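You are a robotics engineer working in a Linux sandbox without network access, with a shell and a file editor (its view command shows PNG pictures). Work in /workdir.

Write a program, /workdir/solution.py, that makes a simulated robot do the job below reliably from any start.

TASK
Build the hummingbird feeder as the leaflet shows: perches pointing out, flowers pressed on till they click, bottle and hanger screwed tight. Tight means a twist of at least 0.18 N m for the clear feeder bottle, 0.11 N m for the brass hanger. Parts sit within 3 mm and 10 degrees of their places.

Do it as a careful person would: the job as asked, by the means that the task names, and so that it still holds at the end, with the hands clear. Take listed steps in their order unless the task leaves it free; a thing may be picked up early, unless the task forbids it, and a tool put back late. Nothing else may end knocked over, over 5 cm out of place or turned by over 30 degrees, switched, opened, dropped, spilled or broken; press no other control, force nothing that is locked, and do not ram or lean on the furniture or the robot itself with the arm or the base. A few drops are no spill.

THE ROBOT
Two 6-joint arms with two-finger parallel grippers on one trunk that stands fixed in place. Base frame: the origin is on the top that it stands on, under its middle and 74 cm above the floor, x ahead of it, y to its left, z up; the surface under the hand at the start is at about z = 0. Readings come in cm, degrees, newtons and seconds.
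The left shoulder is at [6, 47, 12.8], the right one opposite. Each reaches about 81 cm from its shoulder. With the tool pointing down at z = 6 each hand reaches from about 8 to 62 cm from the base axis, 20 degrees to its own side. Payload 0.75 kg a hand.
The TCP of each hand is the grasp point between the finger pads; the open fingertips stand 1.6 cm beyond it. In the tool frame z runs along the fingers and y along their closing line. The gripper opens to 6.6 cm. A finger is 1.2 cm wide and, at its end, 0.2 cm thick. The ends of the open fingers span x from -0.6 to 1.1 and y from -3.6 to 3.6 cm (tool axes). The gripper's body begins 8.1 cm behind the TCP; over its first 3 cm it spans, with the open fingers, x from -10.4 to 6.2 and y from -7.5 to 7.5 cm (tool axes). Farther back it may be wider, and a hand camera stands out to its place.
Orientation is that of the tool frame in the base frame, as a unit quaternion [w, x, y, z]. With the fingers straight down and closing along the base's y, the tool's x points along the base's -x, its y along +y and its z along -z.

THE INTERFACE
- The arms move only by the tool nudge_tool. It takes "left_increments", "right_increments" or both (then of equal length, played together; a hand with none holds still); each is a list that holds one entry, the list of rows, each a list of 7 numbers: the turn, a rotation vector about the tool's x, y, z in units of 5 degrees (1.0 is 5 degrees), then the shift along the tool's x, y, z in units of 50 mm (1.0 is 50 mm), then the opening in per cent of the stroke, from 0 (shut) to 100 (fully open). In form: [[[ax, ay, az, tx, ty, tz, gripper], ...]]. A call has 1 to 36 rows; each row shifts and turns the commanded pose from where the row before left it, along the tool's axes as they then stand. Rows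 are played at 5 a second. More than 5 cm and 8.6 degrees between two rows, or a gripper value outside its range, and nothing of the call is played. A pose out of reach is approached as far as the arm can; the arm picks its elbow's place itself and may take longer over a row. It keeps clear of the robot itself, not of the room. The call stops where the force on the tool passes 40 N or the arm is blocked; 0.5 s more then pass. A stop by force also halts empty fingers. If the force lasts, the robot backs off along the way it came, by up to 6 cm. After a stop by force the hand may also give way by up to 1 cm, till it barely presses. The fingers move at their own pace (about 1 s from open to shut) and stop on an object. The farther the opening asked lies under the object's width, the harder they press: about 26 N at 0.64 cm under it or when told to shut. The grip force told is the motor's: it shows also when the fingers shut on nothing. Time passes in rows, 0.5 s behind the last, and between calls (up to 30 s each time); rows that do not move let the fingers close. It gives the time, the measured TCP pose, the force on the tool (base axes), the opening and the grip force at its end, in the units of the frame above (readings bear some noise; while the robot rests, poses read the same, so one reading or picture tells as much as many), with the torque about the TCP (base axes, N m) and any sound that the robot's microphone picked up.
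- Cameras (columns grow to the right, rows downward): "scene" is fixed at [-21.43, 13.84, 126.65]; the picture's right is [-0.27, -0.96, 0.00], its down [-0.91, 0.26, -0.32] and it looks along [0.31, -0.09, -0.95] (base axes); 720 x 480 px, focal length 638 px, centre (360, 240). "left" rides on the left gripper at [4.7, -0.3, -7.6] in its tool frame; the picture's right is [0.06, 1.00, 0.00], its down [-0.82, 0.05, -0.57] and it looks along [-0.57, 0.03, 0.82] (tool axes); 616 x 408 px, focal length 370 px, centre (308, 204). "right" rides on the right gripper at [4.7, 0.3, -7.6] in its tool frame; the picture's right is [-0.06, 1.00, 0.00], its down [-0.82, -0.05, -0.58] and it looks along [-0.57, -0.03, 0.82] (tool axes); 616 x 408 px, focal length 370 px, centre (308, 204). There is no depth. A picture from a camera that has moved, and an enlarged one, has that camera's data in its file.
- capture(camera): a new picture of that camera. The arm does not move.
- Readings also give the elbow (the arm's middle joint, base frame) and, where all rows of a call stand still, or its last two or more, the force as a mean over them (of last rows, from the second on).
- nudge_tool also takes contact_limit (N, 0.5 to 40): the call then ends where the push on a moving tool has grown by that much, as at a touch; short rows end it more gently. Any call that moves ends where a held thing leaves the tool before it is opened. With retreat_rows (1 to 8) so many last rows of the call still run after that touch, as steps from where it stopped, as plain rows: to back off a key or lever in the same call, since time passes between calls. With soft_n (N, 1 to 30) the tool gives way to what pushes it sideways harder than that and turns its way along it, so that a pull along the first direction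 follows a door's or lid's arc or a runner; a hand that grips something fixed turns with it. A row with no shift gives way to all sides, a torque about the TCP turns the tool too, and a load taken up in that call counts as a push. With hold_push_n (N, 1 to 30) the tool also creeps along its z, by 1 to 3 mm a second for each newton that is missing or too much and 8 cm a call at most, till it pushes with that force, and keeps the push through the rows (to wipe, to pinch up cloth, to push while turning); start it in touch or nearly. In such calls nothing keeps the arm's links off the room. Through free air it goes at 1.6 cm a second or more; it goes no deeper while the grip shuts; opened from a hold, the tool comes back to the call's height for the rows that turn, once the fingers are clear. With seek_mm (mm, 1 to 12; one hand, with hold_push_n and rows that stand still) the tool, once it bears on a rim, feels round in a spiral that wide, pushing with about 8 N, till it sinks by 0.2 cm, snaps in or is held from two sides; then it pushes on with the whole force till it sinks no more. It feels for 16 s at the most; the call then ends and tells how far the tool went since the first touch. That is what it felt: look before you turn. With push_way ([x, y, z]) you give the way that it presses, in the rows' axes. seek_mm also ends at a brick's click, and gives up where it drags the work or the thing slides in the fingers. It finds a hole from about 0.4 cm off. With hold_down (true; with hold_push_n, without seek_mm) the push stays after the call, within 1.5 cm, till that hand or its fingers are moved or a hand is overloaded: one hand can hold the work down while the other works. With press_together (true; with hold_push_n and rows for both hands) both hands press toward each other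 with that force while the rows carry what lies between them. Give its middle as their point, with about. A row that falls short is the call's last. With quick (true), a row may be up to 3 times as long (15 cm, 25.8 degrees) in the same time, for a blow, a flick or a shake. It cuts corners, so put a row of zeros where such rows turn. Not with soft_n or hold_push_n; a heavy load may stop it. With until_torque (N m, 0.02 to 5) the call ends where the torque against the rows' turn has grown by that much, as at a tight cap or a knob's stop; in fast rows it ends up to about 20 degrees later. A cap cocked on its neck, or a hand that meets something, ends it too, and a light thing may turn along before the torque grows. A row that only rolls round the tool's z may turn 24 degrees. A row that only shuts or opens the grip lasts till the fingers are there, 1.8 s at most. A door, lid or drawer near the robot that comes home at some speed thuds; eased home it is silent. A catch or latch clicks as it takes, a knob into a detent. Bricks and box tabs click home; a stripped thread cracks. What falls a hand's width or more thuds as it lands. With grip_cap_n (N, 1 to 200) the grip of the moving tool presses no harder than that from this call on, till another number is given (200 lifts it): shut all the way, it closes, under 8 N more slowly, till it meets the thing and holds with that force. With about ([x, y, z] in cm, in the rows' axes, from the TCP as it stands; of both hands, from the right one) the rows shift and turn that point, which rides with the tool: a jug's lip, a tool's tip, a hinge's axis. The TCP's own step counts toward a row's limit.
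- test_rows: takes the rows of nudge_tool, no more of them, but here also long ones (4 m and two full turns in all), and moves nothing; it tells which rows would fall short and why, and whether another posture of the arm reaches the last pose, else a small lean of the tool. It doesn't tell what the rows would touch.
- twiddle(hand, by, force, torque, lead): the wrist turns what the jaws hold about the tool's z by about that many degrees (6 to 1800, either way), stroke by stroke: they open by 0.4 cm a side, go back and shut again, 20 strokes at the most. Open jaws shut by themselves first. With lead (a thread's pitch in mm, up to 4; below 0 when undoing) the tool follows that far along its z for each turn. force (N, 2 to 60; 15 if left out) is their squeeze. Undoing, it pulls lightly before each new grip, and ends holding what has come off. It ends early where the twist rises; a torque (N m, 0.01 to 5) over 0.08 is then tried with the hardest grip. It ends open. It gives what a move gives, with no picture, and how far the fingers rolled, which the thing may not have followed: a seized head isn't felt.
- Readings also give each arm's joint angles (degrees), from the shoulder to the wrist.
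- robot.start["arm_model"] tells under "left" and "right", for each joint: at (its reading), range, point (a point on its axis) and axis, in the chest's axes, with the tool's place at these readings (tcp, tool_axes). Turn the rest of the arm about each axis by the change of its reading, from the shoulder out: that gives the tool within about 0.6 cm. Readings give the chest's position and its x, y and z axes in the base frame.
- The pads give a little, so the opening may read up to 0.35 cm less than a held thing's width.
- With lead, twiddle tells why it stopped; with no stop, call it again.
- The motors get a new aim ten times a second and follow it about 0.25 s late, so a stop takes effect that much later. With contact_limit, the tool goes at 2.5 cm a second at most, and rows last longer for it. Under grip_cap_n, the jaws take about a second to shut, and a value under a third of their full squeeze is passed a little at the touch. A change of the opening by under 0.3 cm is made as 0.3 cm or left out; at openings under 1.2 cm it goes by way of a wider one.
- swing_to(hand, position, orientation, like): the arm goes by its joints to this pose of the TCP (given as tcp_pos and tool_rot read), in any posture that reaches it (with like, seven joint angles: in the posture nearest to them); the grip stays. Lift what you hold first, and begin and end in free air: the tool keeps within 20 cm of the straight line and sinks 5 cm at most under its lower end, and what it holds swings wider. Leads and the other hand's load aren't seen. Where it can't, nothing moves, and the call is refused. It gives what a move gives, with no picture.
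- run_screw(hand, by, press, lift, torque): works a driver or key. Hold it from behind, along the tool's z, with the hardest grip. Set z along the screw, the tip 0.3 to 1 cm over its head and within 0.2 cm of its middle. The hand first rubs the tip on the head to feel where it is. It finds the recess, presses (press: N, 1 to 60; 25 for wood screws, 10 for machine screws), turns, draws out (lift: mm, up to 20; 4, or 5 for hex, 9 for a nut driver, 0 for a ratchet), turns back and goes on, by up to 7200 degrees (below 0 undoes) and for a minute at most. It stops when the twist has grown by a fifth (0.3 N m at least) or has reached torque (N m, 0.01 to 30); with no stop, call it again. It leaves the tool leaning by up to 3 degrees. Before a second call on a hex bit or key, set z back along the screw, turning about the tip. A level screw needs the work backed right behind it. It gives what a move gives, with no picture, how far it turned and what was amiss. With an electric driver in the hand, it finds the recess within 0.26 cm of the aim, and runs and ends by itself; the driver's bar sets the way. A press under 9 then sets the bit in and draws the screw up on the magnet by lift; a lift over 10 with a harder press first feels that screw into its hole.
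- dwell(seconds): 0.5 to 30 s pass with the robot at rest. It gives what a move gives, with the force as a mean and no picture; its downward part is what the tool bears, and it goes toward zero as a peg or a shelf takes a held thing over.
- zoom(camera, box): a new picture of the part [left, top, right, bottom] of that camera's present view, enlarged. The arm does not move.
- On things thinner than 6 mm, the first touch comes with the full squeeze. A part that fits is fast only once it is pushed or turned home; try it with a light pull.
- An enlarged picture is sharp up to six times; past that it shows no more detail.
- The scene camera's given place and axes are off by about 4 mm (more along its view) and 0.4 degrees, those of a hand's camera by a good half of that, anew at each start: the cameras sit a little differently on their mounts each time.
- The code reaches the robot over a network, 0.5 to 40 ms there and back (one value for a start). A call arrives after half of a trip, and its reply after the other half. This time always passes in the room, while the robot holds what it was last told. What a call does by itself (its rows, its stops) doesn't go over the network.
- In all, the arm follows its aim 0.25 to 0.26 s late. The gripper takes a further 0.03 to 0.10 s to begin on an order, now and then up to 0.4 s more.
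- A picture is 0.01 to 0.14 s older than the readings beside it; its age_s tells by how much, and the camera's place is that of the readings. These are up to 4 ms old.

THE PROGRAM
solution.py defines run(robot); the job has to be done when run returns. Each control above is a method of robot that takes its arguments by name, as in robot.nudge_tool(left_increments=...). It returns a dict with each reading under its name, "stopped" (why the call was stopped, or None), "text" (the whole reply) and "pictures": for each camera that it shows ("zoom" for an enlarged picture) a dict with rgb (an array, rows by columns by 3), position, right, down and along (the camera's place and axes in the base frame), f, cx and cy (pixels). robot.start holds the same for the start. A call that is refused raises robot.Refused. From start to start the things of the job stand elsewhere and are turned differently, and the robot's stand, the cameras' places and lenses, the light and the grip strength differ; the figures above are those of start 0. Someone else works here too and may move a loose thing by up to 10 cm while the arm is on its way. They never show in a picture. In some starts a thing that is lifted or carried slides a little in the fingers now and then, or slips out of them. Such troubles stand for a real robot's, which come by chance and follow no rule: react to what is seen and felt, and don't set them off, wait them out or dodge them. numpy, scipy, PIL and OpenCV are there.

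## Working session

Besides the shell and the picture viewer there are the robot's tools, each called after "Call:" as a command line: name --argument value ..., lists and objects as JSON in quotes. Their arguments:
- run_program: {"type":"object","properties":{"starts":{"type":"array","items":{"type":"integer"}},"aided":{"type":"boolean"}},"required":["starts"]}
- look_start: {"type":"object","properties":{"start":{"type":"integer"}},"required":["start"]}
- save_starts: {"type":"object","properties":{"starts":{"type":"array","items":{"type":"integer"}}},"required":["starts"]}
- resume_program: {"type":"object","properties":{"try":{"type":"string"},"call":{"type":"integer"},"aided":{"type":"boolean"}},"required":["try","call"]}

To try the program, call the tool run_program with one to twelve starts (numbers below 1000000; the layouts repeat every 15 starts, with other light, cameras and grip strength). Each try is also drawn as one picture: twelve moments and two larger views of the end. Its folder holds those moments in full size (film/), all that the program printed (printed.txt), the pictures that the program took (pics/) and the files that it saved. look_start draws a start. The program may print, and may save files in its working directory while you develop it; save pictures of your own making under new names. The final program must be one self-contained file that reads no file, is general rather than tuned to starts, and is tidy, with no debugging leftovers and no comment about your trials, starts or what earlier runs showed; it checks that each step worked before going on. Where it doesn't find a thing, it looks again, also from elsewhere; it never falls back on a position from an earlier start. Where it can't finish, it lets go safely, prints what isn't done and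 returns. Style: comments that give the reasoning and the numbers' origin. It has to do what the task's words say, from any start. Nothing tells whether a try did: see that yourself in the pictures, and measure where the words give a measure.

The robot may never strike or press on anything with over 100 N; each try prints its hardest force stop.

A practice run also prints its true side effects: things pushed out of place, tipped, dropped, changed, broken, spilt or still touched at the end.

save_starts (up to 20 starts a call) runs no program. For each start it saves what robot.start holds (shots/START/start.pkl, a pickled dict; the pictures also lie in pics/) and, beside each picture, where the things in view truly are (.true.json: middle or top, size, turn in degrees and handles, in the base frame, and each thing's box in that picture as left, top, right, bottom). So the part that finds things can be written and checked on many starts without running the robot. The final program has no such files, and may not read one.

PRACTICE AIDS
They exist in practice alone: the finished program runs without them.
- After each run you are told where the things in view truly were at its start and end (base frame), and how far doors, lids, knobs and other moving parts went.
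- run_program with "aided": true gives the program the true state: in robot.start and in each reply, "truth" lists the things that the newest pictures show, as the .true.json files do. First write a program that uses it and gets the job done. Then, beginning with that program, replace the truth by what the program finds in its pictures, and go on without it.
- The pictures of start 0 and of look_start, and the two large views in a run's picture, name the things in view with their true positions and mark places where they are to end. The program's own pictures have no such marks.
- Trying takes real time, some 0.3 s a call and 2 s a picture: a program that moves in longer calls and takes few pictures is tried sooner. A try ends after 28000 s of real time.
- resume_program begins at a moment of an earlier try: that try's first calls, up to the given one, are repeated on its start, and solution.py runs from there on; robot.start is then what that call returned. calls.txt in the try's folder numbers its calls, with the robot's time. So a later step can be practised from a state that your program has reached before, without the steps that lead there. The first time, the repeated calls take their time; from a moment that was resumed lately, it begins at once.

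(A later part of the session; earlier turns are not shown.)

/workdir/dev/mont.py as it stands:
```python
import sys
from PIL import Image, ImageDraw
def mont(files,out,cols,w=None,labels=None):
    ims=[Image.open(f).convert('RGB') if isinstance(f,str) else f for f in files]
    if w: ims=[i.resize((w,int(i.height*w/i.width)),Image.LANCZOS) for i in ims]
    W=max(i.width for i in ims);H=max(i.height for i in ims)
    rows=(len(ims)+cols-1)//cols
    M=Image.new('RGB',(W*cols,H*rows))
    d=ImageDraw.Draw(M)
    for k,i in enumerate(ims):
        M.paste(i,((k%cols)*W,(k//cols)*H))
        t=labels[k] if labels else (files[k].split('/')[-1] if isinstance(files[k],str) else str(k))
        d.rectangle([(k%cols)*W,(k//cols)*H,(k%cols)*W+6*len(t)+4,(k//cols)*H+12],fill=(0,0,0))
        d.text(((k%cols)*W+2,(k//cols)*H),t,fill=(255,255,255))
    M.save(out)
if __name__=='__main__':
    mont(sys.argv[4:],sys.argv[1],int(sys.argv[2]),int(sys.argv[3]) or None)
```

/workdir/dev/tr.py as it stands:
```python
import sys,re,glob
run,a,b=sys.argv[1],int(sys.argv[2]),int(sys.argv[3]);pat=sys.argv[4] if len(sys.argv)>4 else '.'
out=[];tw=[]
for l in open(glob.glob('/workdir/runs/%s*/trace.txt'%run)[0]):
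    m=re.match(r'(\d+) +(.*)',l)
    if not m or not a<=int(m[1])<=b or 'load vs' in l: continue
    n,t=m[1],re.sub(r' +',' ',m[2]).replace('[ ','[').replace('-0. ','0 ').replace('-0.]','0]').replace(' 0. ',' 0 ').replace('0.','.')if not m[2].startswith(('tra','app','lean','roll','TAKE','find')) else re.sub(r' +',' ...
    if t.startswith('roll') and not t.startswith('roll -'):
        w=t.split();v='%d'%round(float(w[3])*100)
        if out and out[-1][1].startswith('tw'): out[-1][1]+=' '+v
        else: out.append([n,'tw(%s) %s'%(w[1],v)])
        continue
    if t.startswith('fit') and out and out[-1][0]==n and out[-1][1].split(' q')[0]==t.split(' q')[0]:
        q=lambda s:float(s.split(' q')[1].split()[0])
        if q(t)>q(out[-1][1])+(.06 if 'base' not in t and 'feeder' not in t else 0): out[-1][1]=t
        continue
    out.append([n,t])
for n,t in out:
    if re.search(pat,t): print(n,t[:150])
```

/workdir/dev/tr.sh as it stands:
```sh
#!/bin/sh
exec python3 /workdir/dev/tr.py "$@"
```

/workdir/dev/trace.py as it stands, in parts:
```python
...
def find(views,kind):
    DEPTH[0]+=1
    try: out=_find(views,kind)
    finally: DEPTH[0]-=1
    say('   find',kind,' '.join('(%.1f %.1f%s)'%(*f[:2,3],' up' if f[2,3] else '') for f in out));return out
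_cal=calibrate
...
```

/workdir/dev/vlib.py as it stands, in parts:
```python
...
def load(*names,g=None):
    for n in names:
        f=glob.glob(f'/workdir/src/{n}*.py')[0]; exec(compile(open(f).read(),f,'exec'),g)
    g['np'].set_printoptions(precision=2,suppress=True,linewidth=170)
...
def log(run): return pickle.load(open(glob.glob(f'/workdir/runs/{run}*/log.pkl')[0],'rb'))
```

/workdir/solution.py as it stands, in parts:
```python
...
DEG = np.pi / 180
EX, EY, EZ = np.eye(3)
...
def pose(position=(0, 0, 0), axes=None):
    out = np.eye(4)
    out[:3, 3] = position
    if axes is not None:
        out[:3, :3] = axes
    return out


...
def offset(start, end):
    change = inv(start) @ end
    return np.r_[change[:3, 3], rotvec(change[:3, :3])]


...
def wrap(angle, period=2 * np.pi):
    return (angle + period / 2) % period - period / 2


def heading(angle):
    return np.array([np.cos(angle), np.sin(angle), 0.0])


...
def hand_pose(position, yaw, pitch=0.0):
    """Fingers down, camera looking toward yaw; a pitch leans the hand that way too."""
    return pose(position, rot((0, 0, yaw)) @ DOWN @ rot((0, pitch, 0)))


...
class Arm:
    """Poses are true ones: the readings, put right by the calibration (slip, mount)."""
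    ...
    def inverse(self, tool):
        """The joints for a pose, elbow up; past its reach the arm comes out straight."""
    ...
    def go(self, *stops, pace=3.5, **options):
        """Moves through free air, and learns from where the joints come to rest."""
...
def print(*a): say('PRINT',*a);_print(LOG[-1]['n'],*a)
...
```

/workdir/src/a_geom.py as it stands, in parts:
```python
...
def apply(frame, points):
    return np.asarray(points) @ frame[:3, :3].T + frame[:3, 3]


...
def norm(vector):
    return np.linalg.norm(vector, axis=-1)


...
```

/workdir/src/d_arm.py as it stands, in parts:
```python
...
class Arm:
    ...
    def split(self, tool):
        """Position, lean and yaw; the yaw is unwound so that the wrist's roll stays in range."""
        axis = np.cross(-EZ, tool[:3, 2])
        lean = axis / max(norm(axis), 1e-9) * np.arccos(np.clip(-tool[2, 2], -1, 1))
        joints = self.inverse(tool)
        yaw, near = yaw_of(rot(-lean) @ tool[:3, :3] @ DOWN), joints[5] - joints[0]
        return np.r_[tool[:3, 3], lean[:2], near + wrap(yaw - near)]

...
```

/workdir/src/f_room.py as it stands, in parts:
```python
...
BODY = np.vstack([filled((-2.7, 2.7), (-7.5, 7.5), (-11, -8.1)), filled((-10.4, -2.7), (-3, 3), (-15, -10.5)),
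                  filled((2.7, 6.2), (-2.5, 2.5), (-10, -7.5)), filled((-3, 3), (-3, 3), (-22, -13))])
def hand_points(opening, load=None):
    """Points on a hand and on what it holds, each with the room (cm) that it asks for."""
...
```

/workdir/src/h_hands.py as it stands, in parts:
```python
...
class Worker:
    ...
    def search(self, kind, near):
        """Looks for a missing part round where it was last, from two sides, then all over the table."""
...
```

Call:
run_program --starts '[5,6,8,10,12,13,14,2]'

```text
start 5: the program ran to its end; ended at 593 s after 370 calls; force stops 0; side effects: none; picture: runs/026_start5/film.png
truly, at the start (base frame, cm): feeder base middle [17.0, 5.4, 2.0], turned -76.0 degrees; green perch middle [18.8, 21.4, 0.8], turned -119.0 degrees; green perch middle [15.4, 31.2, 0.8], turned -93.0 degrees; green perch middle [21.0, 39.5, 0.8], turned -68.0 degrees; green perch middle [34.8, 21.6, 0.8], turned -116.0 degrees; green perch middle [27.7, 22.7, 0.8], turned -76.0 degrees; black gasket middle [3.1, -17.2, 2.0], turned -60.0 degrees; yellow flower middle [2.4, 20.6, 0.8], turned -115.0 degrees; yellow flower middle [2.9, 27.2, 0.8], turned -93.0 degrees; yellow flower middle [4.8, 35.4, 0.8], turned -96.0 degrees; yellow flower middle [-1.0, 12.7, 0.8], turned -75.0 degrees; yellow flower middle [10.4, 22.2, 0.8], turned -87.0 degrees; clear feeder bottle middle [19.4, -11.3, 7.1], turned -66.0 degrees; brass hanger middle [18.2, -18.8, 2.1], turned -75.0 degrees; leaflet middle [43.1, -7.1, 13.3], turned -91.0 degrees
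truly, at the end (base frame, cm): feeder base middle [16.8, 5.6, 2.0], turned -74.0 degrees; green perch middle [9.0, 3.4, 1.6], turned -164.0 degrees; green perch middle [12.5, 12.9, 1.6], turned 124.0 degrees; green perch middle [25.4, 2.7, 1.6], turned -20.0 degrees; green perch middle [16.9, -2.9, 1.6], turned -92.0 degrees; green perch middle [22.7, 12.5, 1.6], turned 52.0 degrees; black gasket middle [3.1, -17.2, 2.0], turned -60.0 degrees; yellow flower middle [14.8, 9.6, 3.0], turned 142.0 degrees; yellow flower middle [20.2, 9.3, 3.0], turned 70.0 degrees; yellow flower middle [4.8, 35.4, 0.8], turned -96.0 degrees; yellow flower middle [21.6, 4.1, 3.0], turned 141.0 degrees; yellow flower middle [12.9, 4.5, 3.0], turned -146.0 degrees; clear feeder bottle middle [19.4, -11.3, 7.1], turned -66.0 degrees; brass hanger middle [18.2, -18.8, 2.1], turned -75.0 degrees
115 Trouble: the hand met something on its way to the perch.
145 Trouble: the base is no longer where it was.
316 Trouble: the left arm was stopped: out of reach.
322 Trouble: the left arm was stopped: out of reach.
328 Trouble: the left arm was stopped: out of reach.
336 Trouble: the left arm was stopped: out of reach.
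342 Trouble: the left arm was stopped: out of reach.
350 Trouble: the left arm was stopped: out of reach.
358 Trouble: the left arm was stopped: out of reach.
364 Trouble: the left arm was stopped: out of reach.
369 Stopped: the flower could not be built in.
370 Not built in: 1 x flower, 1 x gasket, 1 x bottle, 1 x cup, 1 x hanger.

start 6: the program ran to its end; ended at 343 s after 184 calls; force stops 0; side effects: none; picture: runs/026_start6/film.png
truly, at the start (base frame, cm): feeder base middle [16.7, 2.2, 2.0], turned -79.0 degrees; green perch middle [17.8, 19.6, 0.8], turned -118.0 degrees; green perch middle [12.6, 32.3, 0.8], turned -84.0 degrees; green perch middle [19.0, 42.2, 0.8], turned -71.0 degrees; green perch middle [27.7, 22.2, 0.8], turned -77.0 degrees; green perch middle [23.2, 33.8, 0.8], turned -92.0 degrees; black gasket middle [3.8, -15.9, 2.0], turned -64.0 degrees; red ant guard cup middle [10.1, -25.4, 1.0], turned -55.0 degrees; yellow flower middle [-1.2, 7.5, 0.8], turned -73.0 degrees; yellow flower middle [4.4, 20.1, 0.8], turned -71.0 degrees; yellow flower middle [-0.6, 32.3, 0.8], turned -71.0 degrees; yellow flower middle [0.5, 12.4, 0.8], turned -115.0 degrees; yellow flower middle [18.1, 25.6, 0.8], turned -95.0 degrees; clear feeder bottle middle [19.4, -15.4, 7.1], turned -104.0 degrees; brass hanger middle [-1.0, -28.5, 2.1], turned -93.0 degrees; leaflet middle [44.6, 5.6, 13.3], turned -92.0 degrees
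truly, at the end (base frame, cm): feeder base middle [17.3, 3.0, 2.0], turned 147.0 degrees; green perch middle [25.3, 0.3, 1.6], turned -15.0 degrees; green perch middle [21.7, 9.9, 1.6], turned 57.0 degrees; green perch middle [19.0, 42.2, 0.8], turned -71.0 degrees; green perch middle [17.4, -6.1, 1.6], turned -87.0 degrees; green perch middle [8.9, -0.5, 1.6], turned -159.0 degrees; black gasket middle [3.8, -15.9, 2.0], turned -64.0 degrees; red ant guard cup middle [10.1, -25.4, 1.0], turned -55.0 degrees; yellow flower middle [-1.2, 7.5, 0.8], turned -73.0 degrees; yellow flower middle [4.4, 20.1, 0.8], turned -71.0 degrees; yellow flower middle [-0.6, 32.3, 0.8], turned -71.0 degrees; yellow flower middle [0.5, 12.4, 0.8], turned -115.0 degrees; yellow flower middle [18.1, 25.6, 0.8], turned -95.0 degrees; clear feeder bottle middle [19.4, -15.4, 7.1], turned -104.0 degrees; brass hanger middle [-1.0, -28.5, 2.1], turned -93.0 degrees
136 Trouble: the left arm was stopped: out of reach.
142 Trouble: the left arm was stopped: out of reach.
148 Trouble: the left arm was stopped: out of reach.
154 Trouble: the left arm was stopped: out of reach.
160 Trouble: the left arm was stopped: out of reach.
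166 Trouble: the left arm was stopped: out of reach.
172 Trouble: the left arm was stopped: out of reach.
178 Trouble: the left arm was stopped: out of reach.
183 Stopped: the perch could not be built in.
184 Not built in: 1 x perch, 5 x flower, 1 x gasket, 1 x bottle, 1 x cup, 1 x hanger.

start 8: the program ran to its end; ended at 371 s after 201 calls; force stops 0; side effects: none; picture: runs/026_start8/film.png
truly, at the start (base frame, cm): feeder base middle [15.5, -2.8, 2.0], turned 87.0 degrees; green perch middle [3.7, -12.3, 0.8], turned 93.0 degrees; green perch middle [11.2, -28.6, 0.8], turned 95.0 degrees; green perch middle [17.5, -38.0, 0.8], turned 105.0 degrees; green perch middle [6.8, -19.7, 0.8], turned 120.0 degrees; green perch middle [4.4, -32.5, 0.8], turned 98.0 degrees; black gasket middle [25.7, 15.6, 2.0], turned 100.0 degrees; red ant guard cup middle [20.9, 31.7, 1.0], turned 105.0 degrees; yellow flower middle [27.8, -15.4, 0.8], turned 81.0 degrees; yellow flower middle [31.4, -25.7, 0.8], turned 87.0 degrees; yellow flower middle [32.2, -20.2, 0.8], turned 95.0 degrees; yellow flower middle [17.7, -15.7, 0.8], turned 106.0 degrees; yellow flower middle [19.4, -24.4, 0.8], turned 105.0 degrees; clear feeder bottle middle [14.8, 18.3, 7.1], turned 86.0 degrees; brass hanger middle [27.4, 29.6, 2.1], turned 97.0 degrees; gasket rest middle [25.7, 15.6, 0.9], turned 100.0 degrees
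truly, at the end (base frame, cm): feeder base middle [18.7, -2.6, 2.0], turned -122.0 degrees; green perch middle [27.8, -2.2, 1.6], turned 4.0 degrees; green perch middle [21.3, 5.5, 1.6], turned 76.0 degrees; green perch middle [17.5, -38.0, 0.8], turned 105.0 degrees; green perch middle [11.8, 1.7, 1.6], turned 148.0 degrees; green perch middle [22.4, -10.9, 1.6], turned -67.0 degrees; black gasket middle [25.7, 15.6, 2.0], turned 100.0 degrees; red ant guard cup middle [20.9, 31.7, 1.0], turned 105.0 degrees; yellow flower middle [27.8, -15.4, 0.8], turned 81.0 degrees; yellow flower middle [31.4, -25.7, 0.8], turned 87.0 degrees; yellow flower middle [32.2, -20.2, 0.8], turned 95.0 degrees; yellow flower middle [17.7, -15.7, 0.8], turned 106.0 degrees; yellow flower middle [19.4, -24.4, 0.8], turned 105.0 degrees; clear feeder bottle middle [14.8, 18.3, 7.1], turned 86.0 degrees; brass hanger middle [27.4, 29.6, 2.1], turned 97.0 degrees; gasket rest middle [25.7, 15.6, 0.9], turned 100.0 degrees
153 Trouble: the right arm was stopped: out of reach.
159 Trouble: the right arm was stopped: out of reach.
165 Trouble: the right arm was stopped: out of reach.
171 Trouble: the right arm was stopped: out of reach.
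177 Trouble: the right arm was stopped: out of reach.
183 Trouble: the right arm was stopped: out of reach.
189 Trouble: the right arm was stopped: out of reach.
195 Trouble: the right arm was stopped: out of reach.
200 Stopped: the perch could not be built in.
201 Not built in: 1 x perch, 5 x flower, 1 x gasket, 1 x bottle, 1 x cup, 1 x hanger.

start 10: the program ran to its end; ended at 1025 s after 677 calls; force stops 0; side effects: none; picture: runs/026_start10/film.png
truly, at the start (base frame, cm): feeder base middle [16.1, 7.1, 2.0], turned -98.0 degrees; green perch middle [18.3, 21.9, 0.8], turned -94.0 degrees; green perch middle [20.8, 28.5, 0.8], turned -74.0 degrees; green perch middle [22.5, 39.8, 0.8], turned -66.0 degrees; green perch middle [27.1, 20.7, 0.8], turned -79.0 degrees; green perch middle [38.5, 25.0, 0.8], turned -67.0 degrees; black gasket middle [9.1, -9.8, 2.0], turned -104.0 degrees; red ant guard cup middle [9.8, -21.6, 1.0], turned -87.0 degrees; yellow flower middle [-0.3, 9.9, 0.8], turned -69.0 degrees; yellow flower middle [3.6, 26.3, 0.8], turned -120.0 degrees; yellow flower middle [9.9, 34.5, 0.8], turned -115.0 degrees; yellow flower middle [4.0, 20.9, 0.8], turned -93.0 degrees; yellow flower middle [8.9, 24.6, 0.8], turned -83.0 degrees; clear feeder bottle middle [17.8, -19.3, 7.1], turned -103.0 degrees; brass hanger middle [-1.1, -23.5, 2.1], turned -99.0 degrees; leaflet middle [45.1, -7.8, 13.3], turned -103.0 degrees
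truly, at the end (base frame, cm): feeder base middle [22.5, -2.4, 2.0], turned -142.0 degrees; green perch middle [27.6, 4.4, 1.6], turned 57.0 degrees; green perch middle [31.2, -5.1, 1.6], turned -15.0 degrees; green perch middle [14.7, -5.9, 1.6], turned -159.0 degrees; green perch middle [23.2, -11.4, 1.6], turned -87.0 degrees; green perch middle [17.4, 4.0, 1.6], turned 129.0 degrees; red ant guard cup middle [22.8, -2.9, 14.8], turned -124.0 degrees; yellow flower middle [25.3, 1.0, 3.0], turned -142.0 degrees; yellow flower middle [19.9, 0.8, 3.0], turned 148.0 degrees; yellow flower middle [23.0, -7.4, 3.0], turned -69.0 degrees; yellow flower middle [18.5, -4.4, 3.0], turned -141.0 degrees; yellow flower middle [27.3, -4.0, 3.0], turned 3.0 degrees; clear feeder bottle middle [22.8, -2.8, 9.7], turned -129.0 degrees; brass hanger middle [22.8, -2.8, 17.9], turned 140.0 degrees
218 Trouble: the flower did not click.
268 Trouble: the flower is no longer where it was.
353 Trouble: the gasket is not seen in the fingers.
677 The feeder is built.

start 12: the program ran to its end; ended at 1081 s after 695 calls; force stops 1, the hardest at 44 N; side effects: none; picture: runs/026_start12/film.png
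truly, at the start (base frame, cm): feeder base middle [17.4, -0.3, 2.0], turned -87.0 degrees; green perch middle [18.2, 17.2, 0.8], turned -94.0 degrees; green perch middle [10.0, 28.6, 0.8], turned -113.0 degrees; green perch middle [29.0, 34.1, 0.8], turned -85.0 degrees; green perch middle [34.5, 14.7, 0.8], turned -90.0 degrees; green perch middle [41.0, 14.4, 0.8], turned -99.0 degrees; red ant guard cup middle [16.0, -33.5, 1.0], turned -101.0 degrees; yellow flower middle [-0.1, 16.1, 0.8], turned -67.0 degrees; yellow flower middle [3.1, 8.7, 0.8], turned -127.0 degrees; yellow flower middle [-1.3, 22.9, 0.8], turned -72.0 degrees; yellow flower middle [8.5, 12.0, 0.8], turned -110.0 degrees; yellow flower middle [11.4, 22.5, 0.8], turned -102.0 degrees; clear feeder bottle middle [21.1, -13.9, 7.1], turned -99.0 degrees; brass hanger middle [14.1, -22.9, 2.1], turned -58.0 degrees; leaflet middle [46.3, -13.8, 13.3], turned -95.0 degrees
truly, at the end (base frame, cm): feeder base middle [17.9, 0.0, 2.0], turned -143.0 degrees; green perch middle [26.5, -3.0, 1.6], turned -17.0 degrees; green perch middle [23.2, 6.6, 1.6], turned 55.0 degrees; green perch middle [18.4, -9.1, 1.6], turned -89.0 degrees; green perch middle [13.0, 6.5, 1.6], turned 127.0 degrees; green perch middle [10.0, -3.3, 1.6], turned -161.0 degrees; red ant guard cup middle [18.2, -0.5, 14.8], turned -60.0 degrees; yellow flower middle [20.8, 3.3, 3.0], turned 144.0 degrees; yellow flower middle [13.8, -1.9, 3.0], turned -144.0 degrees; yellow flower middle [15.4, 3.2, 3.0], turned 145.0 degrees; yellow flower middle [18.2, -5.1, 3.0], turned -143.0 degrees; yellow flower middle [22.6, -1.8, 3.0], turned 1.0 degrees; clear feeder bottle middle [18.2, -0.4, 9.7], turned -95.0 degrees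; brass hanger middle [18.2, -0.4, 17.9], turned 143.0 degrees; leaflet middle [46.3, -13.8, 13.3], turned -95.0 degrees
320 Trouble: the gasket is not seen in the fingers.
366 Trouble: the gasket is not seen in the fingers.
416 Trouble: the gasket is not seen on its seat.
695 The feeder is built.

start 13: the program ran to its end; ended at 1013 s after 576 calls; force stops 0; side effects: none; picture: runs/026_start13/film.png
truly, at the start (base frame, cm): feeder base middle [14.4, 5.9, 2.0], turned -89.0 degrees; green perch middle [27.1, 17.0, 0.8], turned -89.0 degrees; green perch middle [26.8, 34.3, 0.8], turned -72.0 degrees; clear feeder bottle middle [18.3, -7.9, 7.1], turned -91.0 degrees
truly, at the end (base frame, cm): feeder base middle [21.1, 1.1, 2.0], turned -89.0 degrees; green perch middle [28.6, 6.3, 1.6], turned 37.0 degrees; green perch middle [18.9, 9.3, 1.6], turned 109.0 degrees; green perch middle [13.0, 1.0, 1.6], turned -179.0 degrees; black gasket middle [21.9, 1.0, 3.5], turned -6.0 degrees; yellow flower middle [17.0, 1.1, 3.0], turned -159.0 degrees; yellow flower middle [20.2, 5.5, 3.0], turned 127.0 degrees; yellow flower middle [25.4, 3.9, 3.0], turned 55.0 degrees; clear feeder bottle middle [22.2, -15.8, 7.1], turned -91.0 degrees
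99 Trouble: the perch is no longer where it was.
318 Trouble: the gasket is not seen on its seat.
325 Trouble: the gasket is not on its seat.
367 Trouble: no gasket is to be found.
408 Trouble: no gasket is to be found.
449 Trouble: no gasket is to be found.
489 Trouble: no gasket is to be found.
529 Trouble: no gasket is to be found.
570 Trouble: no gasket is to be found.
575 Stopped: the gasket could not be built in.
576 Not built in: 1 x gasket, 1 x bottle, 1 x cup, 1 x hanger.

start 14: the program ran to its end; ended at 1519 s after 927 calls; force stops 0; side effects: none; picture: runs/026_start14/film.png
truly, at the start (base frame, cm): feeder base middle [15.0, 1.5, 2.0], turned -99.0 degrees; green perch middle [16.4, 19.7, 0.8], turned -106.0 degrees; green perch middle [19.1, 28.3, 0.8], turned -78.0 degrees; green perch middle [19.7, 41.5, 0.8], turned -101.0 degrees; green perch middle [24.3, 17.8, 0.8], turned -77.0 degrees; green perch middle [30.7, 30.9, 0.8], turned -72.0 degrees; black gasket middle [5.4, -18.5, 2.0], turned -84.0 degrees; red ant guard cup middle [22.4, -29.4, 1.0], turned -75.0 degrees; yellow flower middle [-0.4, 14.3, 0.8], turned -64.0 degrees; yellow flower middle [-0.3, 26.4, 0.8], turned -106.0 degrees; yellow flower middle [2.9, 31.9, 0.8], turned -72.0 degrees; yellow flower middle [10.0, 13.9, 0.8], turned -86.0 degrees; yellow flower middle [10.6, 29.4, 0.8], turned -124.0 degrees; clear feeder bottle middle [16.6, -18.8, 7.1], turned -66.0 degrees; leaflet middle [47.2, 0.5, 13.3], turned -100.0 degrees
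truly, at the end (base frame, cm): feeder base middle [18.9, -5.0, 2.0], turned -143.0 degrees; green perch middle [24.1, 1.7, 1.6], turned 55.0 degrees; green perch middle [11.0, -8.2, 1.6], turned -161.0 degrees; green perch middle [19.4, -14.0, 1.6], turned -89.0 degrees; green perch middle [27.5, -7.9, 1.6], turned -17.0 degrees; green perch middle [14.0, 1.5, 1.6], turned 127.0 degrees; red ant guard cup middle [19.2, -5.4, 14.8], turned -63.0 degrees; yellow flower middle [14.8, -6.9, 3.0], turned -142.0 degrees; yellow flower middle [23.6, -6.7, 3.0], turned 1.0 degrees; yellow flower middle [19.3, -10.0, 3.0], turned -72.0 degrees; yellow flower middle [16.4, -1.7, 3.0], turned 145.0 degrees; yellow flower middle [21.8, -1.6, 3.0], turned 1.0 degrees; clear feeder bottle middle [19.2, -5.4, 9.7], turned 147.0 degrees; brass hanger middle [19.2, -5.4, 17.9], turned 141.0 degrees
87 Trouble: there is no free way for the left arm.
368 Trouble: the gasket is not seen on its seat.
375 Trouble: the gasket is not on its seat.
419 Trouble: the gasket is not on its seat.
463 Trouble: the gasket is not on its seat.
507 Trouble: the gasket is not on its seat.
551 Trouble: the gasket is not on its seat.
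599 Trouble: the fingers missed the gasket.
927 The feeder is built.

start 2: the program ran to its end; ended at 917 s after 608 calls; force stops 0; side effects: none; picture: runs/026_start2/film.png
truly, at the start (base frame, cm): feeder base middle [20.1, 4.9, 2.0], turned -105.0 degrees; green perch middle [18.6, 21.5, 0.8], turned -102.0 degrees; green perch middle [10.0, 33.8, 0.8], turned -109.0 degrees; green perch middle [31.1, 36.9, 0.8], turned -79.0 degrees; green perch middle [27.3, 20.1, 0.8], turned -49.0 degrees; green perch middle [18.6, 34.7, 0.8], turned -118.0 degrees; black gasket middle [4.0, -11.8, 2.0], turned -103.0 degrees; red ant guard cup middle [1.8, -23.4, 1.0], turned -57.0 degrees; yellow flower middle [-1.5, 13.6, 0.8], turned -98.0 degrees; yellow flower middle [2.8, 18.5, 0.8], turned -89.0 degrees; yellow flower middle [4.3, 33.4, 0.8], turned -80.0 degrees; yellow flower middle [9.4, 19.8, 0.8], turned -66.0 degrees; yellow flower middle [13.4, 27.7, 0.8], turned -77.0 degrees; clear feeder bottle middle [24.1, -18.1, 7.1], turned -91.0 degrees; brass hanger middle [-1.4, -30.6, 2.1], turned -80.0 degrees
truly, at the end (base frame, cm): feeder base middle [19.8, -3.3, 2.0], turned -35.0 degrees; green perch middle [15.2, -10.0, 1.6], turned -125.0 degrees; green perch middle [28.3, 0.0, 1.6], turned 19.0 degrees; green perch middle [20.0, 5.8, 1.6], turned 91.0 degrees; green perch middle [11.8, -0.3, 1.6], turned 163.0 degrees; green perch middle [25.3, -9.8, 1.6], turned -53.0 degrees; red ant guard cup middle [20.2, -2.9, 14.8], turned -87.0 degrees; yellow flower middle [22.9, -6.5, 3.0], turned 108.0 degrees; yellow flower middle [20.1, 1.8, 3.0], turned 109.0 degrees; yellow flower middle [17.5, -6.6, 3.0], turned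 109.0 degrees; yellow flower middle [24.5, -1.4, 3.0], turned 36.0 degrees; yellow flower middle [15.7, -1.5, 3.0], turned -179.0 degrees; clear feeder bottle middle [20.1, -2.9, 9.7], turned -129.0 degrees; brass hanger middle [20.1, -2.9, 17.9], turned -110.0 degrees
141 Trouble: the left arm was stopped: out of reach.
608 The feeder is built.
```

```bash
cd /workdir; dev/tr.sh 026_start5 305 330 'TAKE|!!|travel' | cut -c1-250; grep -h '!!' runs/026_start{5,6,8,2}/trace.txt | grep -v snap | cut -d'|' -f2- | cut -c1-330 | sort | uniq -c | sort -rn | head -8; dev/tr.sh 026_start6 125 184 'TAKE|travel' | head -8;  dev/tr.sh 026_start8 140 184 'TAKE|travel' | head -6; dev/tr.sh 026_start2 130 160 'TAKE|travel|!!' | head -6
```

```text
311 !! None heard: snap
315 TAKE flower left [5.02 35.31] pitch 30
316 !! None left hand out of reach, approached as far as the arm can: row 20 (row 20: the arm would meet the robot's body; short by .8 cm and 2.0 degrees)
320 travel left p[17.7 5.8 22.9] e[1.9 -0.4 -7.9] F[-4.2 11.3 -4.7] w6.59 yaw 0
321 TAKE flower left [5.02 35.31] pitch 20
322 !! None left hand out of reach, approached as far as the arm can: row 19 (row 19: the arm would meet the robot's body; short by .4 cm and 1.0 degrees)
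326 travel left p[17.3 5.7 23.1] e[-1.6 -0.6 -5.5] F[-3.9 11. -5.9] w6.59 yaw 0
327 TAKE flower left [5.02 35.31] pitch 30
328 !! None left hand out of reach, approached as far as the arm can: row 20 (row 20: the arm would meet the robot's body; short by .3 cm and 1.0 degrees)
      8  head pan, tilt: [14.0, 68.8]
      1 364    !! None left hand out of reach, approached as far as the arm can: row 19 (row 19: the arm would meet the robot's body; short by 0.5 cm and 1.0 degrees)
      1 358    !! None left hand out of reach, approached as far as the arm can: row 1 (row 1: the arm would meet the robot's body; short by 0.9 cm and 1.0 degrees)
      1 350    !! None left hand out of reach, approached as far as the arm can: row 1 (row 1: the arm would meet the robot's body; short by 1.0 cm and 1.0 degrees)
      1 342    !! None left hand out of reach, approached as far as the arm can: row 20 (row 20: the arm would meet the robot's body; short by 0.5 cm and 1.0 degrees)
      1 336    !! None left hand out of reach, approached as far as the arm can: row 1 (row 1: the arm would meet the robot's body; short by 0.9 cm and 1.0 degrees)
      1 328    !! None left hand out of reach, approached as far as the arm can: row 20 (row 20: the arm would meet the robot's body; short by 0.3 cm and 1.0 degrees)
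      1 322    !! None left hand out of reach, approached as far as the arm can: row 19 (row 19: the arm would meet the robot's body; short by 0.4 cm and 1.0 degrees)
126 travel left p[21.4 9.3 6.6] e[2. 1.8 -1.2] F[-4.5 7. -0.4] w1.51 yaw 56
135 TAKE perch left [18.49 43.71] pitch 20
140 travel left p[16.8 2.7 22.1] e[1.6 1.5 -10. ] F[-1.1 12.1 -4.5] w6.60 yaw -180
141 TAKE perch left [18.49 43.71] pitch 30
146 travel left p[16.7 2.5 22.4] e[-0.1 -0.4 -7.3] F[-0.7 12.3 -5.5] w6.60 yaw -180
147 TAKE perch left [18.49 43.71] pitch 20
152 travel left p[16.6 2.6 22.4] e[-0.2 0.7 -7.4] F[-0.6 11.3 -5.4] w6.60 yaw -180
153 TAKE perch left [18.49 43.71] pitch 30
150 TAKE perch right [17.28 -39.37] pitch 30
151 travel right p[17.2 -38.4 7. ] e[1.7 1.7 0. ] F[4.7 6.6 -1.6] w3.59 yaw 105
157 travel right p[17.8 -2.4 22. ] e[-7.8 2.4 -11.5] F[-2.1 -14. -5.8] w6.59 yaw 180
158 TAKE perch right [17.21 -39.4 ] pitch 30
163 travel right p[18.6 -2.6 22.6] e[-0.3 -0.1 -5.1] F[-1.4 -13.5 -6.1] w6.59 yaw 180
164 TAKE perch right [17.21 -39.4 ] pitch 30
138 TAKE perch left [10.16 35.12] pitch 20
139 travel left p[10.2 34.4 7.4] e[2.3 -0.9 2.1] F[1.2 -8. -1.6] w3.60 yaw -108
141 !! None left hand out of reach, approached as far as the arm can: row 3 (row 3: the arm would meet the robot's body; short by .7 cm and .0 degrees)
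145 travel left p[19.4 4.7 22.6] e[-10.4 -3.7 -7.9] F[-2.2 12.3 -6.5] w6.59 yaw -150
146 TAKE perch left [10.19 35.11] pitch 30
147 travel left p[10. 34. 7.3] e[0.6 -3.2 2.6] F[0. -6.5 -0.1] w3.60 yaw -108
```

```bash
cd /workdir; cat > dev/xt.py <<'EOF'

def run(robot):
    import pickle,re
    A=Arm(robot,'left');A.go(hand_pose((30,40,12),0));out=[];rng=np.random.default_rng(0)
    for k in range(900):
        b=rng.uniform(-125,10)*DEG;d=rng.uniform(10.5,17);z=rng.choice([1.2,1.2,4,7]);yaw=b+rng.choice([0,0,0,45,-45,90,-90,135,-135,170])*DEG+rng.normal()*5*DEG
        T=hand_pose(A.shoulder*(1,1,0)+d*heading(b)+z*EZ,yaw,rng.choice([-30,-15,0,0,10,20,30,45])*DEG)
        q=A.inverse(T)
        if (q<A.range[0]).any() or (q>A.range[1]).any(): continue
        M=pose(T[:3,3]+14*heading(b)+3*EZ,T[:3,:3]);M0=hand_pose(M[:3,3],b+wrap(yaw-b)/2)
        rows=[];p=A.aim
        for t in (M0,M,T):
            c=offset(p,t);rows.append([*(c[3:]/5/DEG).tolist(),*(c[:3]/5).tolist(),60]);p=t
        try: r=robot.test_rows(left_increments=[rows])
        except robot.Refused as e: print(e);continue
        out.append((T,r['text']))
    pickle.dump(out,open('t.pkl','wb'));print(len(out),out[0][1][:300],'\n',out[1][1][:300],'\n',A.range/DEG)
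EOF
cat src/[a-d]_*.py dev/xt.py > solution.py
```

```text
(no output)
```

Call:
run_program --starts '[13]'

```text
start 13: the program ran to its end; ended at 8 s after 867 calls; force stops 0; side effects: none; picture: runs/027_start13/film.png
truly, at the start (base frame, cm): feeder base middle [14.4, 5.9, 2.0], turned -89.0 degrees; green perch middle [27.1, 17.0, 0.8], turned -89.0 degrees; green perch middle [26.8, 34.3, 0.8], turned -72.0 degrees; clear feeder bottle middle [18.3, -7.9, 7.1], turned -91.0 degrees
truly, at the end (base frame, cm): feeder base middle [14.4, 5.9, 2.0], turned -89.0 degrees; green perch middle [27.1, 17.0, 0.8], turned -89.0 degrees; green perch middle [26.8, 34.3, 0.8], turned -72.0 degrees; clear feeder bottle middle [18.3, -7.9, 7.1], turned -91.0 degrees; leaflet middle [45.4, 3.5, 13.3], turned -100.0 degrees
866 left hand would fall short: row 3 (row 3: the arm would meet the robot's body; short by 6.8 cm and 0.0 degrees; no clear posture reaches the last pose from here; it does with the tool turned by [19.0, 23.0, 0.0] degrees about the base axes) 
 left hand would fall short: row 3 (row 3: the arm would meet the robot's body; short by 2.0 cm and 0.0 degrees; no clear posture reaches the last pose from here; it does with the tool turned by [-7.0, 13.0, -4.0] degrees about the base axes) 
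 [[-175. -104.    2. -175. -105. -175.]
 [ 175.   70.  178.  175.  126.  175.]]
```

```bash
cd /workdir/dev; cat > t2.py <<'EOF'
from replay import *
import re,collections,types
D=pickle.load(open('/workdir/runs/027_start13/t.pkl','rb'))
A=Arm(types.SimpleNamespace(start=log('026_start13')[0]['r']),'left')
print(collections.Counter(re.sub(r'[-\d.]+','#',t.split('\n')[0])[:95] for T,t in D).most_common(6))
rows=[]
for T,t in D:
    ok='fall short' not in t
    if not ok and not re.search(r'short: row 3 \(row 3: the arm would meet',t): continue
    s=0 if ok else float(re.search(r'short by ([\d.]+)',t)[1])
    v=T[:3,3]-A.shoulder;b=np.arctan2(v[1],v[0]);m=A.split(T)
    rows.append((T,s,norm(v[:2]),b/DEG,T[2,3],wrap(m[5]-b)/DEG,np.arcsin(T[2,0])/DEG,A.inverse(T)[2]/DEG))
pickle.dump(rows,open('t2.pkl','wb'))
# boundary distance d+short by class
import itertools
for z in (1.2,7):
  print('z',z)
  for y in (0,45,90,135,170):
    o=[]
    for p in (-30,-15,0,10,20,30,45):
        r=[x for x in rows if x[4]==z and abs(abs(x[5])-y)<20 and abs(x[6]-p)<1]
        f=[x[2]+x[1] for x in r if x[1]>0];g=[x[2] for x in r if x[1]==0]
        o.append('%3d:%s/%s'%(p,'%.1f-%.1f'%(min(f),max(f)) if f else '-','%.1f'%min(g) if g else '-'))
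    print(y,' '.join(o))
EOF
python t2.py
```

```text
[("left hand would fall short: row # (row #: the arm would meet the robot's body; short by # cm an", 623), ('every row is in reach', 235), ('left hand would fall short: row #, #, # (row #: joint # at its end (# is at the shoulder); shor', 8)]
z 1.2
0 -30:20.3-21.3/- -15:18.1-19.9/-   0:13.4-16.9/16.5  10:12.4-13.6/13.3  20:12.1-12.1/12.3  30:11.8-12.2/11.3  45:-/10.8
45 -30:18.8-20.9/- -15:16.9-18.9/-   0:15.4-17.8/16.0  10:15.6-17.3/16.9  20:14.2-16.2/15.5  30:14.1-15.6/14.1  45:13.9-14.9/14.4
90 -30:17.2-18.8/- -15:16.9-19.1/-   0:16.7-17.9/-  10:16.5-19.3/-  20:17.3-18.9/-  30:17.2-19.3/-  45:17.1-19.7/-
135 -30:14.2-15.2/15.0 -15:15.2-16.7/15.6   0:16.1-17.6/-  10:17.0-18.4/-  20:18.5-21.0/-  30:19.4-21.9/-  45:21.7-23.0/-
170 -30:-/- -15:12.5-12.7/13.2   0:15.1-16.6/16.0  10:18.5-18.5/-  20:20.2-24.8/-  30:26.2-26.2/-  45:-/-
z 7
0 -30:14.2-15.5/15.8 -15:-/13.0   0:12.4-13.3/11.5  10:12.1-12.3/12.6  20:11.9-12.9/13.4  30:12.9-13.1/14.9  45:12.5-13.4/13.2
45 -30:15.5-16.7/15.8 -15:15.6-15.6/15.6   0:13.8-15.7/15.4  10:15.0-15.3/14.6  20:13.9-14.6/15.1  30:14.6-15.5/14.8  45:14.7-14.7/15.2
90 -30:15.5-16.5/16.3 -15:16.2-16.5/-   0:15.5-16.3/16.0  10:15.8-16.3/15.6  20:15.0-16.4/15.8  30:15.6-16.2/-  45:14.7-17.1/16.7
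135 -30:14.7-15.1/15.1 -15:-/16.0   0:14.6-15.5/15.3  10:16.1-16.1/15.1  20:14.5-15.6/16.7  30:15.8-16.6/16.8  45:16.6-20.9/-
170 -30:-/- -15:-/14.7   0:13.0-13.0/11.7  10:13.6-15.0/-  20:16.0-16.7/-  30:19.1-20.2/-  45:23.4-25.5/-
```

```bash
cd /workdir/dev; cat > t3.py <<'EOF'
from replay import *
from scipy.optimize import differential_evolution as de
rows=pickle.load(open('t2.pkl','rb'));ok=np.array([r[1]==0 for r in rows]);print(len(rows),ok.sum())
P=hand_points(3.96);nb=len(BODY)
W=np.array([apply(r[0],P[:,:3]) for r in rows])-(6,47,0);B=np.array([r[3] for r in rows])*DEG
def gap(x,mode):
    if mode=='cyl': out=np.hypot(W[...,0]-x[4],W[...,1]-x[5])-x[0]
    if mode=='box': 
        e=np.abs(W[...,:2]-x[4:6])-(x[6],x[7]);out=np.hypot(*np.maximum(e,0).transpose(2,0,1))+np.minimum(e.max(-1),0)-(x[0]-6)
    up=np.maximum(W[...,2]-x[1],x[2]-W[...,2])
    g=np.where((out>0)&(up>0),np.hypot(out,up),np.maximum(out,up))
    return np.minimum(g[:,:nb].min(1)-x[3],g[:,nb:].min(1)-x[8])
for mode in('cyl','box'):
    f=lambda x:np.log1p(np.exp(-np.where(ok,1,-1)*gap(x,mode)*3).clip(0,50)).sum()
    r=de(f,[(3,12),(5,20),(-3,10),(0,6),(-3,3),(-3,3),(0,8),(0,8),(0,6)],popsize=5,maxiter=28,seed=1,polish=False)
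    from scipy.optimize import minimize
    r=minimize(f,r.x,method='Powell',options=dict(maxfev=700))
    g=gap(r.x,mode);print(mode,r.x,r.fun,'wrong',((g>0)!=ok).sum(),'worst',g[~ok].max(),g[ok].min())
EOF
timeout 550 python t3.py
```

```text
854 235
cyl [ 9.23  7.49  6.02  1.92 -0.02 -0.1   4.46  4.88  2.53] 117.6693579031475 wrong 48 worst 1.451000095392482 -1.5035573570420748
box [10.88  6.3   7.78  3.7  -0.08  2.65  2.08  4.63  4.7 ] 131.82182036518486 wrong 62 worst 1.5997676854202512 -1.5471891740411112
```

```bash
cd /workdir/dev; cat > t3.py <<'EOF'
from replay import *
from scipy.optimize import minimize
rows=pickle.load(open('t2.pkl','rb'));ok=np.array([r[1]==0 for r in rows])
P=hand_points(3.96);nb=len(BODY)
W=np.array([apply(r[0],P[:,:3]) for r in rows])-(6,47,0)
def gap(x):
    g=norm(W-(x[3],x[4],x[0]))
    return np.minimum(g[:,:nb].min(1)-x[1],g[:,nb:].min(1)-x[2])
f=lambda x:np.log1p(np.exp(-np.where(ok,1,-1)*gap(x)*3).clip(0,50)).sum()
r=minimize(f,[7,11,11,0,0],method='Powell');g=gap(r.x);print(r.x,r.fun,((g>0)!=ok).sum(),g[~ok].max(),g[ok].min())
for i in np.argsort(-np.where(ok,-g,g))[:14]: print(ok[i],'g %.1f short %.1f d %.1f b %.0f z %.1f yaw %.0f pitch %.0f elbow %.0f'%(g[i],*rows[i][1:]))
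EOF
timeout 550 python t3.py
```

```text
[ 6.31  7.71 11.93 -0.23  0.02] 176.56444353699237 77 2.2303120749925434 -1.5696734741403713
False g 2.2 short 0.4 d 16.4 b -42 z 1.2 yaw 7 pitch 0 elbow 156
False g 1.9 short 0.9 d 15.7 b -24 z 1.2 yaw 1 pitch 0 elbow 157
False g 1.9 short 0.4 d 16.0 b -25 z 1.2 yaw -7 pitch 0 elbow 157
True g -1.6 short 0.0 d 11.5 b -83 z 7.0 yaw 4 pitch 0 elbow 156
True g -1.5 short 0.0 d 11.7 b -60 z 7.0 yaw 169 pitch 0 elbow 156
False g 1.4 short 0.3 d 16.9 b -30 z 4.0 yaw 87 pitch 45 elbow 146
False g 1.4 short 0.3 d 16.8 b -91 z 7.0 yaw -93 pitch 45 elbow 147
True g -1.3 short 0.0 d 15.8 b -14 z 7.0 yaw 44 pitch -30 elbow 161
True g -1.2 short 0.0 d 10.8 b -77 z 1.2 yaw -4 pitch 45 elbow 143
False g 1.1 short 0.4 d 16.9 b -28 z 1.2 yaw 81 pitch 30 elbow 149
False g 1.1 short 0.6 d 17.0 b -19 z 1.2 yaw 88 pitch 0 elbow 155
False g 1.1 short 1.4 d 15.5 b -110 z 1.2 yaw -6 pitch 0 elbow 157
True g -1.1 short 0.0 d 16.1 b -72 z 7.0 yaw -45 pitch -30 elbow 160
True g -1.0 short 0.0 d 13.0 b -18 z 7.0 yaw 3 pitch -15 elbow 161
```

```bash
cd /workdir/dev; cat > t3.py <<'EOF'
from replay import *
from scipy.optimize import minimize
rows=pickle.load(open('t2.pkl','rb'));ok=np.array([r[1]==0 for r in rows])
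P=hand_points(3.96);nb=len(BODY)
# robot's own hand model: a few spheres/capsules along tool axes vs vertical capsule
TT=np.array([r[0] for r in rows]);sg=np.where(ok,1,-1)
def cyl(W,R,z0,z1):
    out=np.hypot(W[...,0]-6,W[...,1]-47)-R;up=np.maximum(W[...,2]-z1,z0-W[...,2])
    return np.where((out>0)&(up>0),np.hypot(out,up),np.maximum(out,up))
W=np.array([apply(T,P[:,:3]) for T in TT])
def rep(name,gap,x0):
    f=lambda x:np.log1p(np.exp(-sg*gap(x)*3).clip(0,50)).sum()
    r=minimize(f,x0,method='Powell');g=gap(r.x);print(name,r.x,'%.0f'%r.fun,((g>0)!=ok).sum(),'%.1f %.1f'%(g[~ok].max(),g[ok].min()));return g
g=rep('disc',lambda x:(cyl(W,*x[:3])-x[3]-P[:,3]).min(1),[9.2,6,7.5,1.5])
for i in np.argsort(-np.where(ok,-g,g))[:10]: print(ok[i],'g %.1f short %.1f d %.1f b %.0f z %.1f yaw %.0f pitch %.0f'%(g[i],*rows[i][1:7]))
def pts(p): return np.einsum('nij,kj->nki',TT[:,:3,:3],np.array(p))+TT[:,None,:3,3]
def g2(x):
    c=lambda p:cyl(pts(p),0,x[0],x[1]).min(1)
    return np.min([c([(x[2],0,x[3])])-x[4],c([(x[5],y,x[6]) for y in np.linspace(-x[7],x[7],7)])-x[8],c([(x[9],0,x[10])])-x[11],c([(x[12],0,x[13])])-x[14]],0)
g=rep('caps',g2,[5,8,0,-1,12,0,-9,5,12,4,-7,12,-8,-12,10])
for i in np.argsort(-np.where(ok,-g,g))[:6]: print(ok[i],'g %.1f short %.1f d %.1f b %.0f z %.1f yaw %.0f pitch %.0f'%(g[i],*rows[i][1:7]))
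import json
for k in range(15):
    T={}
    for f in glob.glob(f'/workdir/shots/{k}/**/*.true.json',recursive=True):
        j=json.load(open(f));j=j if isinstance(j,list) else j.get('things',j)
        for t in j:
            p=t.get('middle') or t.get('top');T[(t['name'],round(p[0]),round(p[1]))]=np.hypot(p[0]-6,abs(p[1])-47)
    print(k,[(n[0].split()[-1],round(d,1)) for n,d in sorted(T.items(),key=lambda a:a[1]) if d<17.5],end='; ')
EOF
timeout 550 python t3.py 2>&1 | sed 's/np.float64//g'
```

```text
disc [10.97  5.14  8.17  0.28] 118 52 1.3 -1.2
False g 1.3 short 0.3 d 16.8 b -91 z 7.0 yaw -93 pitch 45
True g -1.2 short 0.0 d 11.5 b -83 z 7.0 yaw 4 pitch 0
True g -1.0 short 0.0 d 14.3 b -15 z 4.0 yaw 6 pitch -15
True g -0.9 short 0.0 d 11.7 b -60 z 7.0 yaw 169 pitch 0
False g 0.8 short 0.3 d 15.1 b -113 z 7.0 yaw 49 pitch 30
False g 0.8 short 0.6 d 15.5 b -24 z 7.0 yaw 80 pitch 30
False g 0.8 short 1.2 d 15.4 b -69 z 1.2 yaw 175 pitch 0
False g 0.7 short 4.4 d 15.8 b -68 z 7.0 yaw 178 pitch 30
True g -0.7 short 0.0 d 12.8 b -34 z 4.0 yaw 1 pitch 0
True g -0.6 short 0.0 d 16.5 b -31 z 1.2 yaw 4 pitch 0
caps [  8.65   3.68   0.07   1.    12.52  -0.09  -4.6    4.    14.34   7.82 -15.52  12.03  -3.71  -8.76  13.8 ] 104 43 2.3 -0.9
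False g 2.3 short 0.4 d 16.4 b -42 z 1.2 yaw 7 pitch 0
False g 1.9 short 0.4 d 16.0 b -25 z 1.2 yaw -7 pitch 0
False g 1.7 short 0.3 d 15.1 b -113 z 7.0 yaw 49 pitch 30
False g 1.7 short 0.9 d 15.7 b -24 z 1.2 yaw 1 pitch 0
False g 1.4 short 1.4 d 15.5 b -110 z 1.2 yaw -6 pitch 0
False g 1.1 short 0.7 d 14.0 b -37 z 7.0 yaw -137 pitch -30
Traceback (most recent call last):
  File "/workdir/dev/t3.py", line 28, in <module>
    p=t.get('middle') or t.get('top');T[(t['name'],round(p[0]),round(p[1]))]=np.hypot(p[0]-6,abs(p[1])-47)
                                                                                      ~^^^
TypeError: 'NoneType' object is not subscriptable
```

```bash
cd /workdir; for r in 026_start12:305:425 026_start13:300:326 026_start14:350:376; do IFS=: read a b c <<< $r; echo $a; dev/tr.sh $a $b $c 'gasket|grip|lean|!!|miss|PRINT' | cut -c1-110; done
```

```text
026_start12
307 grip 2.6 w 2.68 3.5
309 fit held gasket q.72 [-.9 .3 3.6 0 3. 0 ]
311 fit held gasket q.70 [.2 0 . 0 .9 0 ]
311 miss .29
313 fit held gasket q.64 [-.6 0 1.2 -.2 6.6 0 ]
313 miss .10
318 fit held gasket q.54 [-.2 .1 .4 -.3 7.1 0 ]
318 miss .31
320 fit held gasket q.28 [-.3 0 -1.1 0 14.1 0 ]
320 PRINT Trouble: the gasket is not seen in the fingers.
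323 fit held gasket q.54 [-.4 .1 -2. -.3 .5 0 ]
328 !! stopped in row 4 (right hand): the held thing left the tool; the commanded pose is now the measured one
328 lean 2 p[28.1 -20. 1.7] e[0. 0. 0.] F[3. 1.2 0.5] w2.71
330 grip 4.3 w 4.28 .1
332 grip 4.3 w 4.28 .1
335 ADD gasket cpu 47
335 TAKE gasket right [28.08 -19.99] pitch 0
338 fit gasket q.90 [-4.4 1.5 -.7 0 . 0 ]
341 grip 2.6 w 2.66 2.2
343 fit held gasket q.68 [-2.7 .3 4.4 -.1 3.7 0 ]
345 fit held gasket q.68 [.2 0 . 0 .8 0 ]
345 miss .14
349 fit held gasket q.41 [-.6 .1 1.6 0 7.1 0 ]
349 miss .15
352 fit held gasket q.45 [-.1 0 2.4 .1 3.2 0 ]
352 miss .23
356 fit held gasket q.57 [-.7 0 1.2 .4 6.2 0 ]
356 miss .19
361 fit held gasket q.54 [.2 0 .9 .2 6. 0 ]
361 miss .40
362 lean 0 p[17.9 0.2 4.7] e[0.8 0.8 3.5] F[0.5 0.7 7.2] w3.25
363 lean 4 p[17.9 0.2 4.6] e[1.3 0.3 2.7] F[0.9 2.84 9.83] w3.56
366 fit held gasket q.18 [.5 0 .2 0 .3 0 ]
366 PRINT Trouble: the gasket is not seen in the fingers.
369 fit held gasket q.19 [-1. -.1 -.1 0 12.8 0 ]
374 !! stopped in row 4 (right hand): the force on the tool passed its limit at 44 N (the readings are from af
374 lean 2 p[26.1 -21.8 1.7] e[0. 0. 0.] F[-1.9 -0.4 0.4] w2.66
376 grip 4.3 w 4.25 .0
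378 grip 4.3 w 4.25 .0
381 ADD gasket cpu 52
381 SHIFT gasket
381 TAKE gasket right [26.04 -21.97] pitch 15
384 fit gasket q.90 [3. -.7 -.7 0 0 0 ]
387 grip 2.6 w 2.64 2.8
389 fit held gasket q.80 [1.4 -.3 4.1 .1 -1.5 0 ]
393 lean 2 p[25.4 -30. 1.5] e[0.4 -0. 1.4] F[-3.54 -1.75 22.19] w2.62
394 !! stopped in row 2 (right hand): the held thing left the tool; the commanded pose is now the measured one
395 grip 4.3 w 4.24 .0
396 ADD gasket cpu 53
396 TAKE gasket right [26.05 -30. ] pitch 0
398 fit gasket q1.00 [-.7 .6 -.7 0 . 0 ]
401 grip 2.6 w 2.5 3.4
403 fit held gasket q.90 [1.2 .2 .1 -.1 .2 0 ]
405 fit held gasket q.78 [1.3 .2 .1 0 .3 0 ]
405 miss .19
409 fit held gasket q.78 [1.3 .2 .1 -.1 .4 0 ]
409 miss .04
410 lean 0 p[18. -0.3 5.6] e[0.4 0.9 3.8] F[0.4 0.2 8.7] w2.50
411 lean 4 p[18. -0.3 5.3] e[1. 0.6 1.1] F[0.56 2.65 8.23] w2.53
412 lean 0 p[18.1 -0.3 4.5] e[1.7 0.7 1.3] F[-0.65 -1.42 4.4 ] w3.48
414 grip 4.3 w 4.3 .1
416 fit gasket q.35 [.9 -.5 1.6 0 . 0 ]
416 PRINT Trouble: the gasket is not seen on its seat.
418 grip 4.3 w 4.3 .0
421 ADD gasket cpu 56
423 fit gasket q.52 [-.3 -.1 6. 0 -.2 0 ]
026_start13
300 fit gasket q.84 [1. -1.1 -.4 0 . 0 ]
304 !! stopped in row 1 (right hand): the held thing left the tool; the commanded pose is now the measured one
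304 grip 2.6 w 2.77 1.5
306 fit held gasket q.81 [-.5 .2 -.3 0 .1 0 ]
308 fit held gasket q.71 [-.5 .2 -.2 -.1 .1 0 ]
308 miss .47
311 fit held gasket q.60 [-.6 .2 -.2 -.1 .4 0 ]
311 miss .05
312 lean 0 p[21.8 1.1 5.2] e[1.5 -0.3 2.8] F[-0.8 -1.3 7.3] w2.52
313 lean 4 p[21.7 1. 4.5] e[0.9 -2. -4.1] F[0.3 0.99 4.68] w2.63
314 lean 0 p[21.8 1. 4.3] e[2.2 -1.2 1.2] F[-0.63 -0.48 6.45] w2.63
316 grip 4.3 w 4.32 .0
318 fit gasket q.13 [.1 1. -1.3 0 0 . ]
318 PRINT Trouble: the gasket is not seen on its seat.
320 grip 4.3 w 4.32 .1
323 ADD gasket cpu 47
325 fit gasket q.20 [.5 .1 .9 0 . 0 ]
325 PRINT Trouble: the gasket is not on its seat.
026_start14
351 fit gasket q.89 [.6 -1.9 0 0 0 0 ]
354 grip 2.6 w 2.7 3.0
356 fit held gasket q.65 [-1.2 -.1 4.1 -.2 4.7 0 ]
358 fit held gasket q.63 [-.1 0 . -.1 .1 0 ]
358 miss .39
362 fit held gasket q.53 [.4 -.1 .1 0 .2 0 ]
362 miss .06
363 lean 0 p[19. -3.3 4.4] e[1.1 -0.4 -0.4] F[0.3 0.2 4.1] w3.02
364 lean 0 p[19. -3.2 4.2] e[1.5 0.8 5.5] F[-1.5 -2.3 10.6] w3.43
366 grip 4.3 w 4.35 .1
368 fit gasket q.14 [-.1 .6 -.7 0 . 0 ]
368 PRINT Trouble: the gasket is not seen on its seat.
370 grip 4.3 w 4.35 .1
373 ADD gasket cpu 47
375 fit gasket q.28 [.3 .2 1.7 0 0 0 ]
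375 PRINT Trouble: the gasket is not on its seat.
```

```bash
cd /workdir/dev; cat > crop.py <<'EOF'
# crop.py cols run:call[:x0,y0,x1,y1] ... raw crops -> m1.png
from vlib import *
import cv2
ims=[];lab=[];C={}
for a in sys.argv[2:]:
    r,n,*b=a.split(':');L=C.setdefault(r,None) or log(r);C[r]=L;e=L[int(n)]
    im=Image.fromarray(cv2.imdecode(list(e['r']['pictures'].values())[0]['rgb'],1))
    if b: im=im.crop(tuple(map(int,b[0].split(',')))) if ',' in b[0] else im.crop((188,110,428,310))
    ims.append(im);lab.append(r[4:]+':'+n)
mont(ims,'/workdir/dev/m1.png',int(sys.argv[1]),min(616,1260//int(sys.argv[1])),labels=lab)
EOF
python crop.py 5 026_start12:{309,313,320,343,349,361,403,409,416,423}:c 026_start13:{306,311,318,325}:c 026_start14:{356,362,368,375}:c 026_start10:353:c 026_start12:398:c
```

```text
(no output)
```

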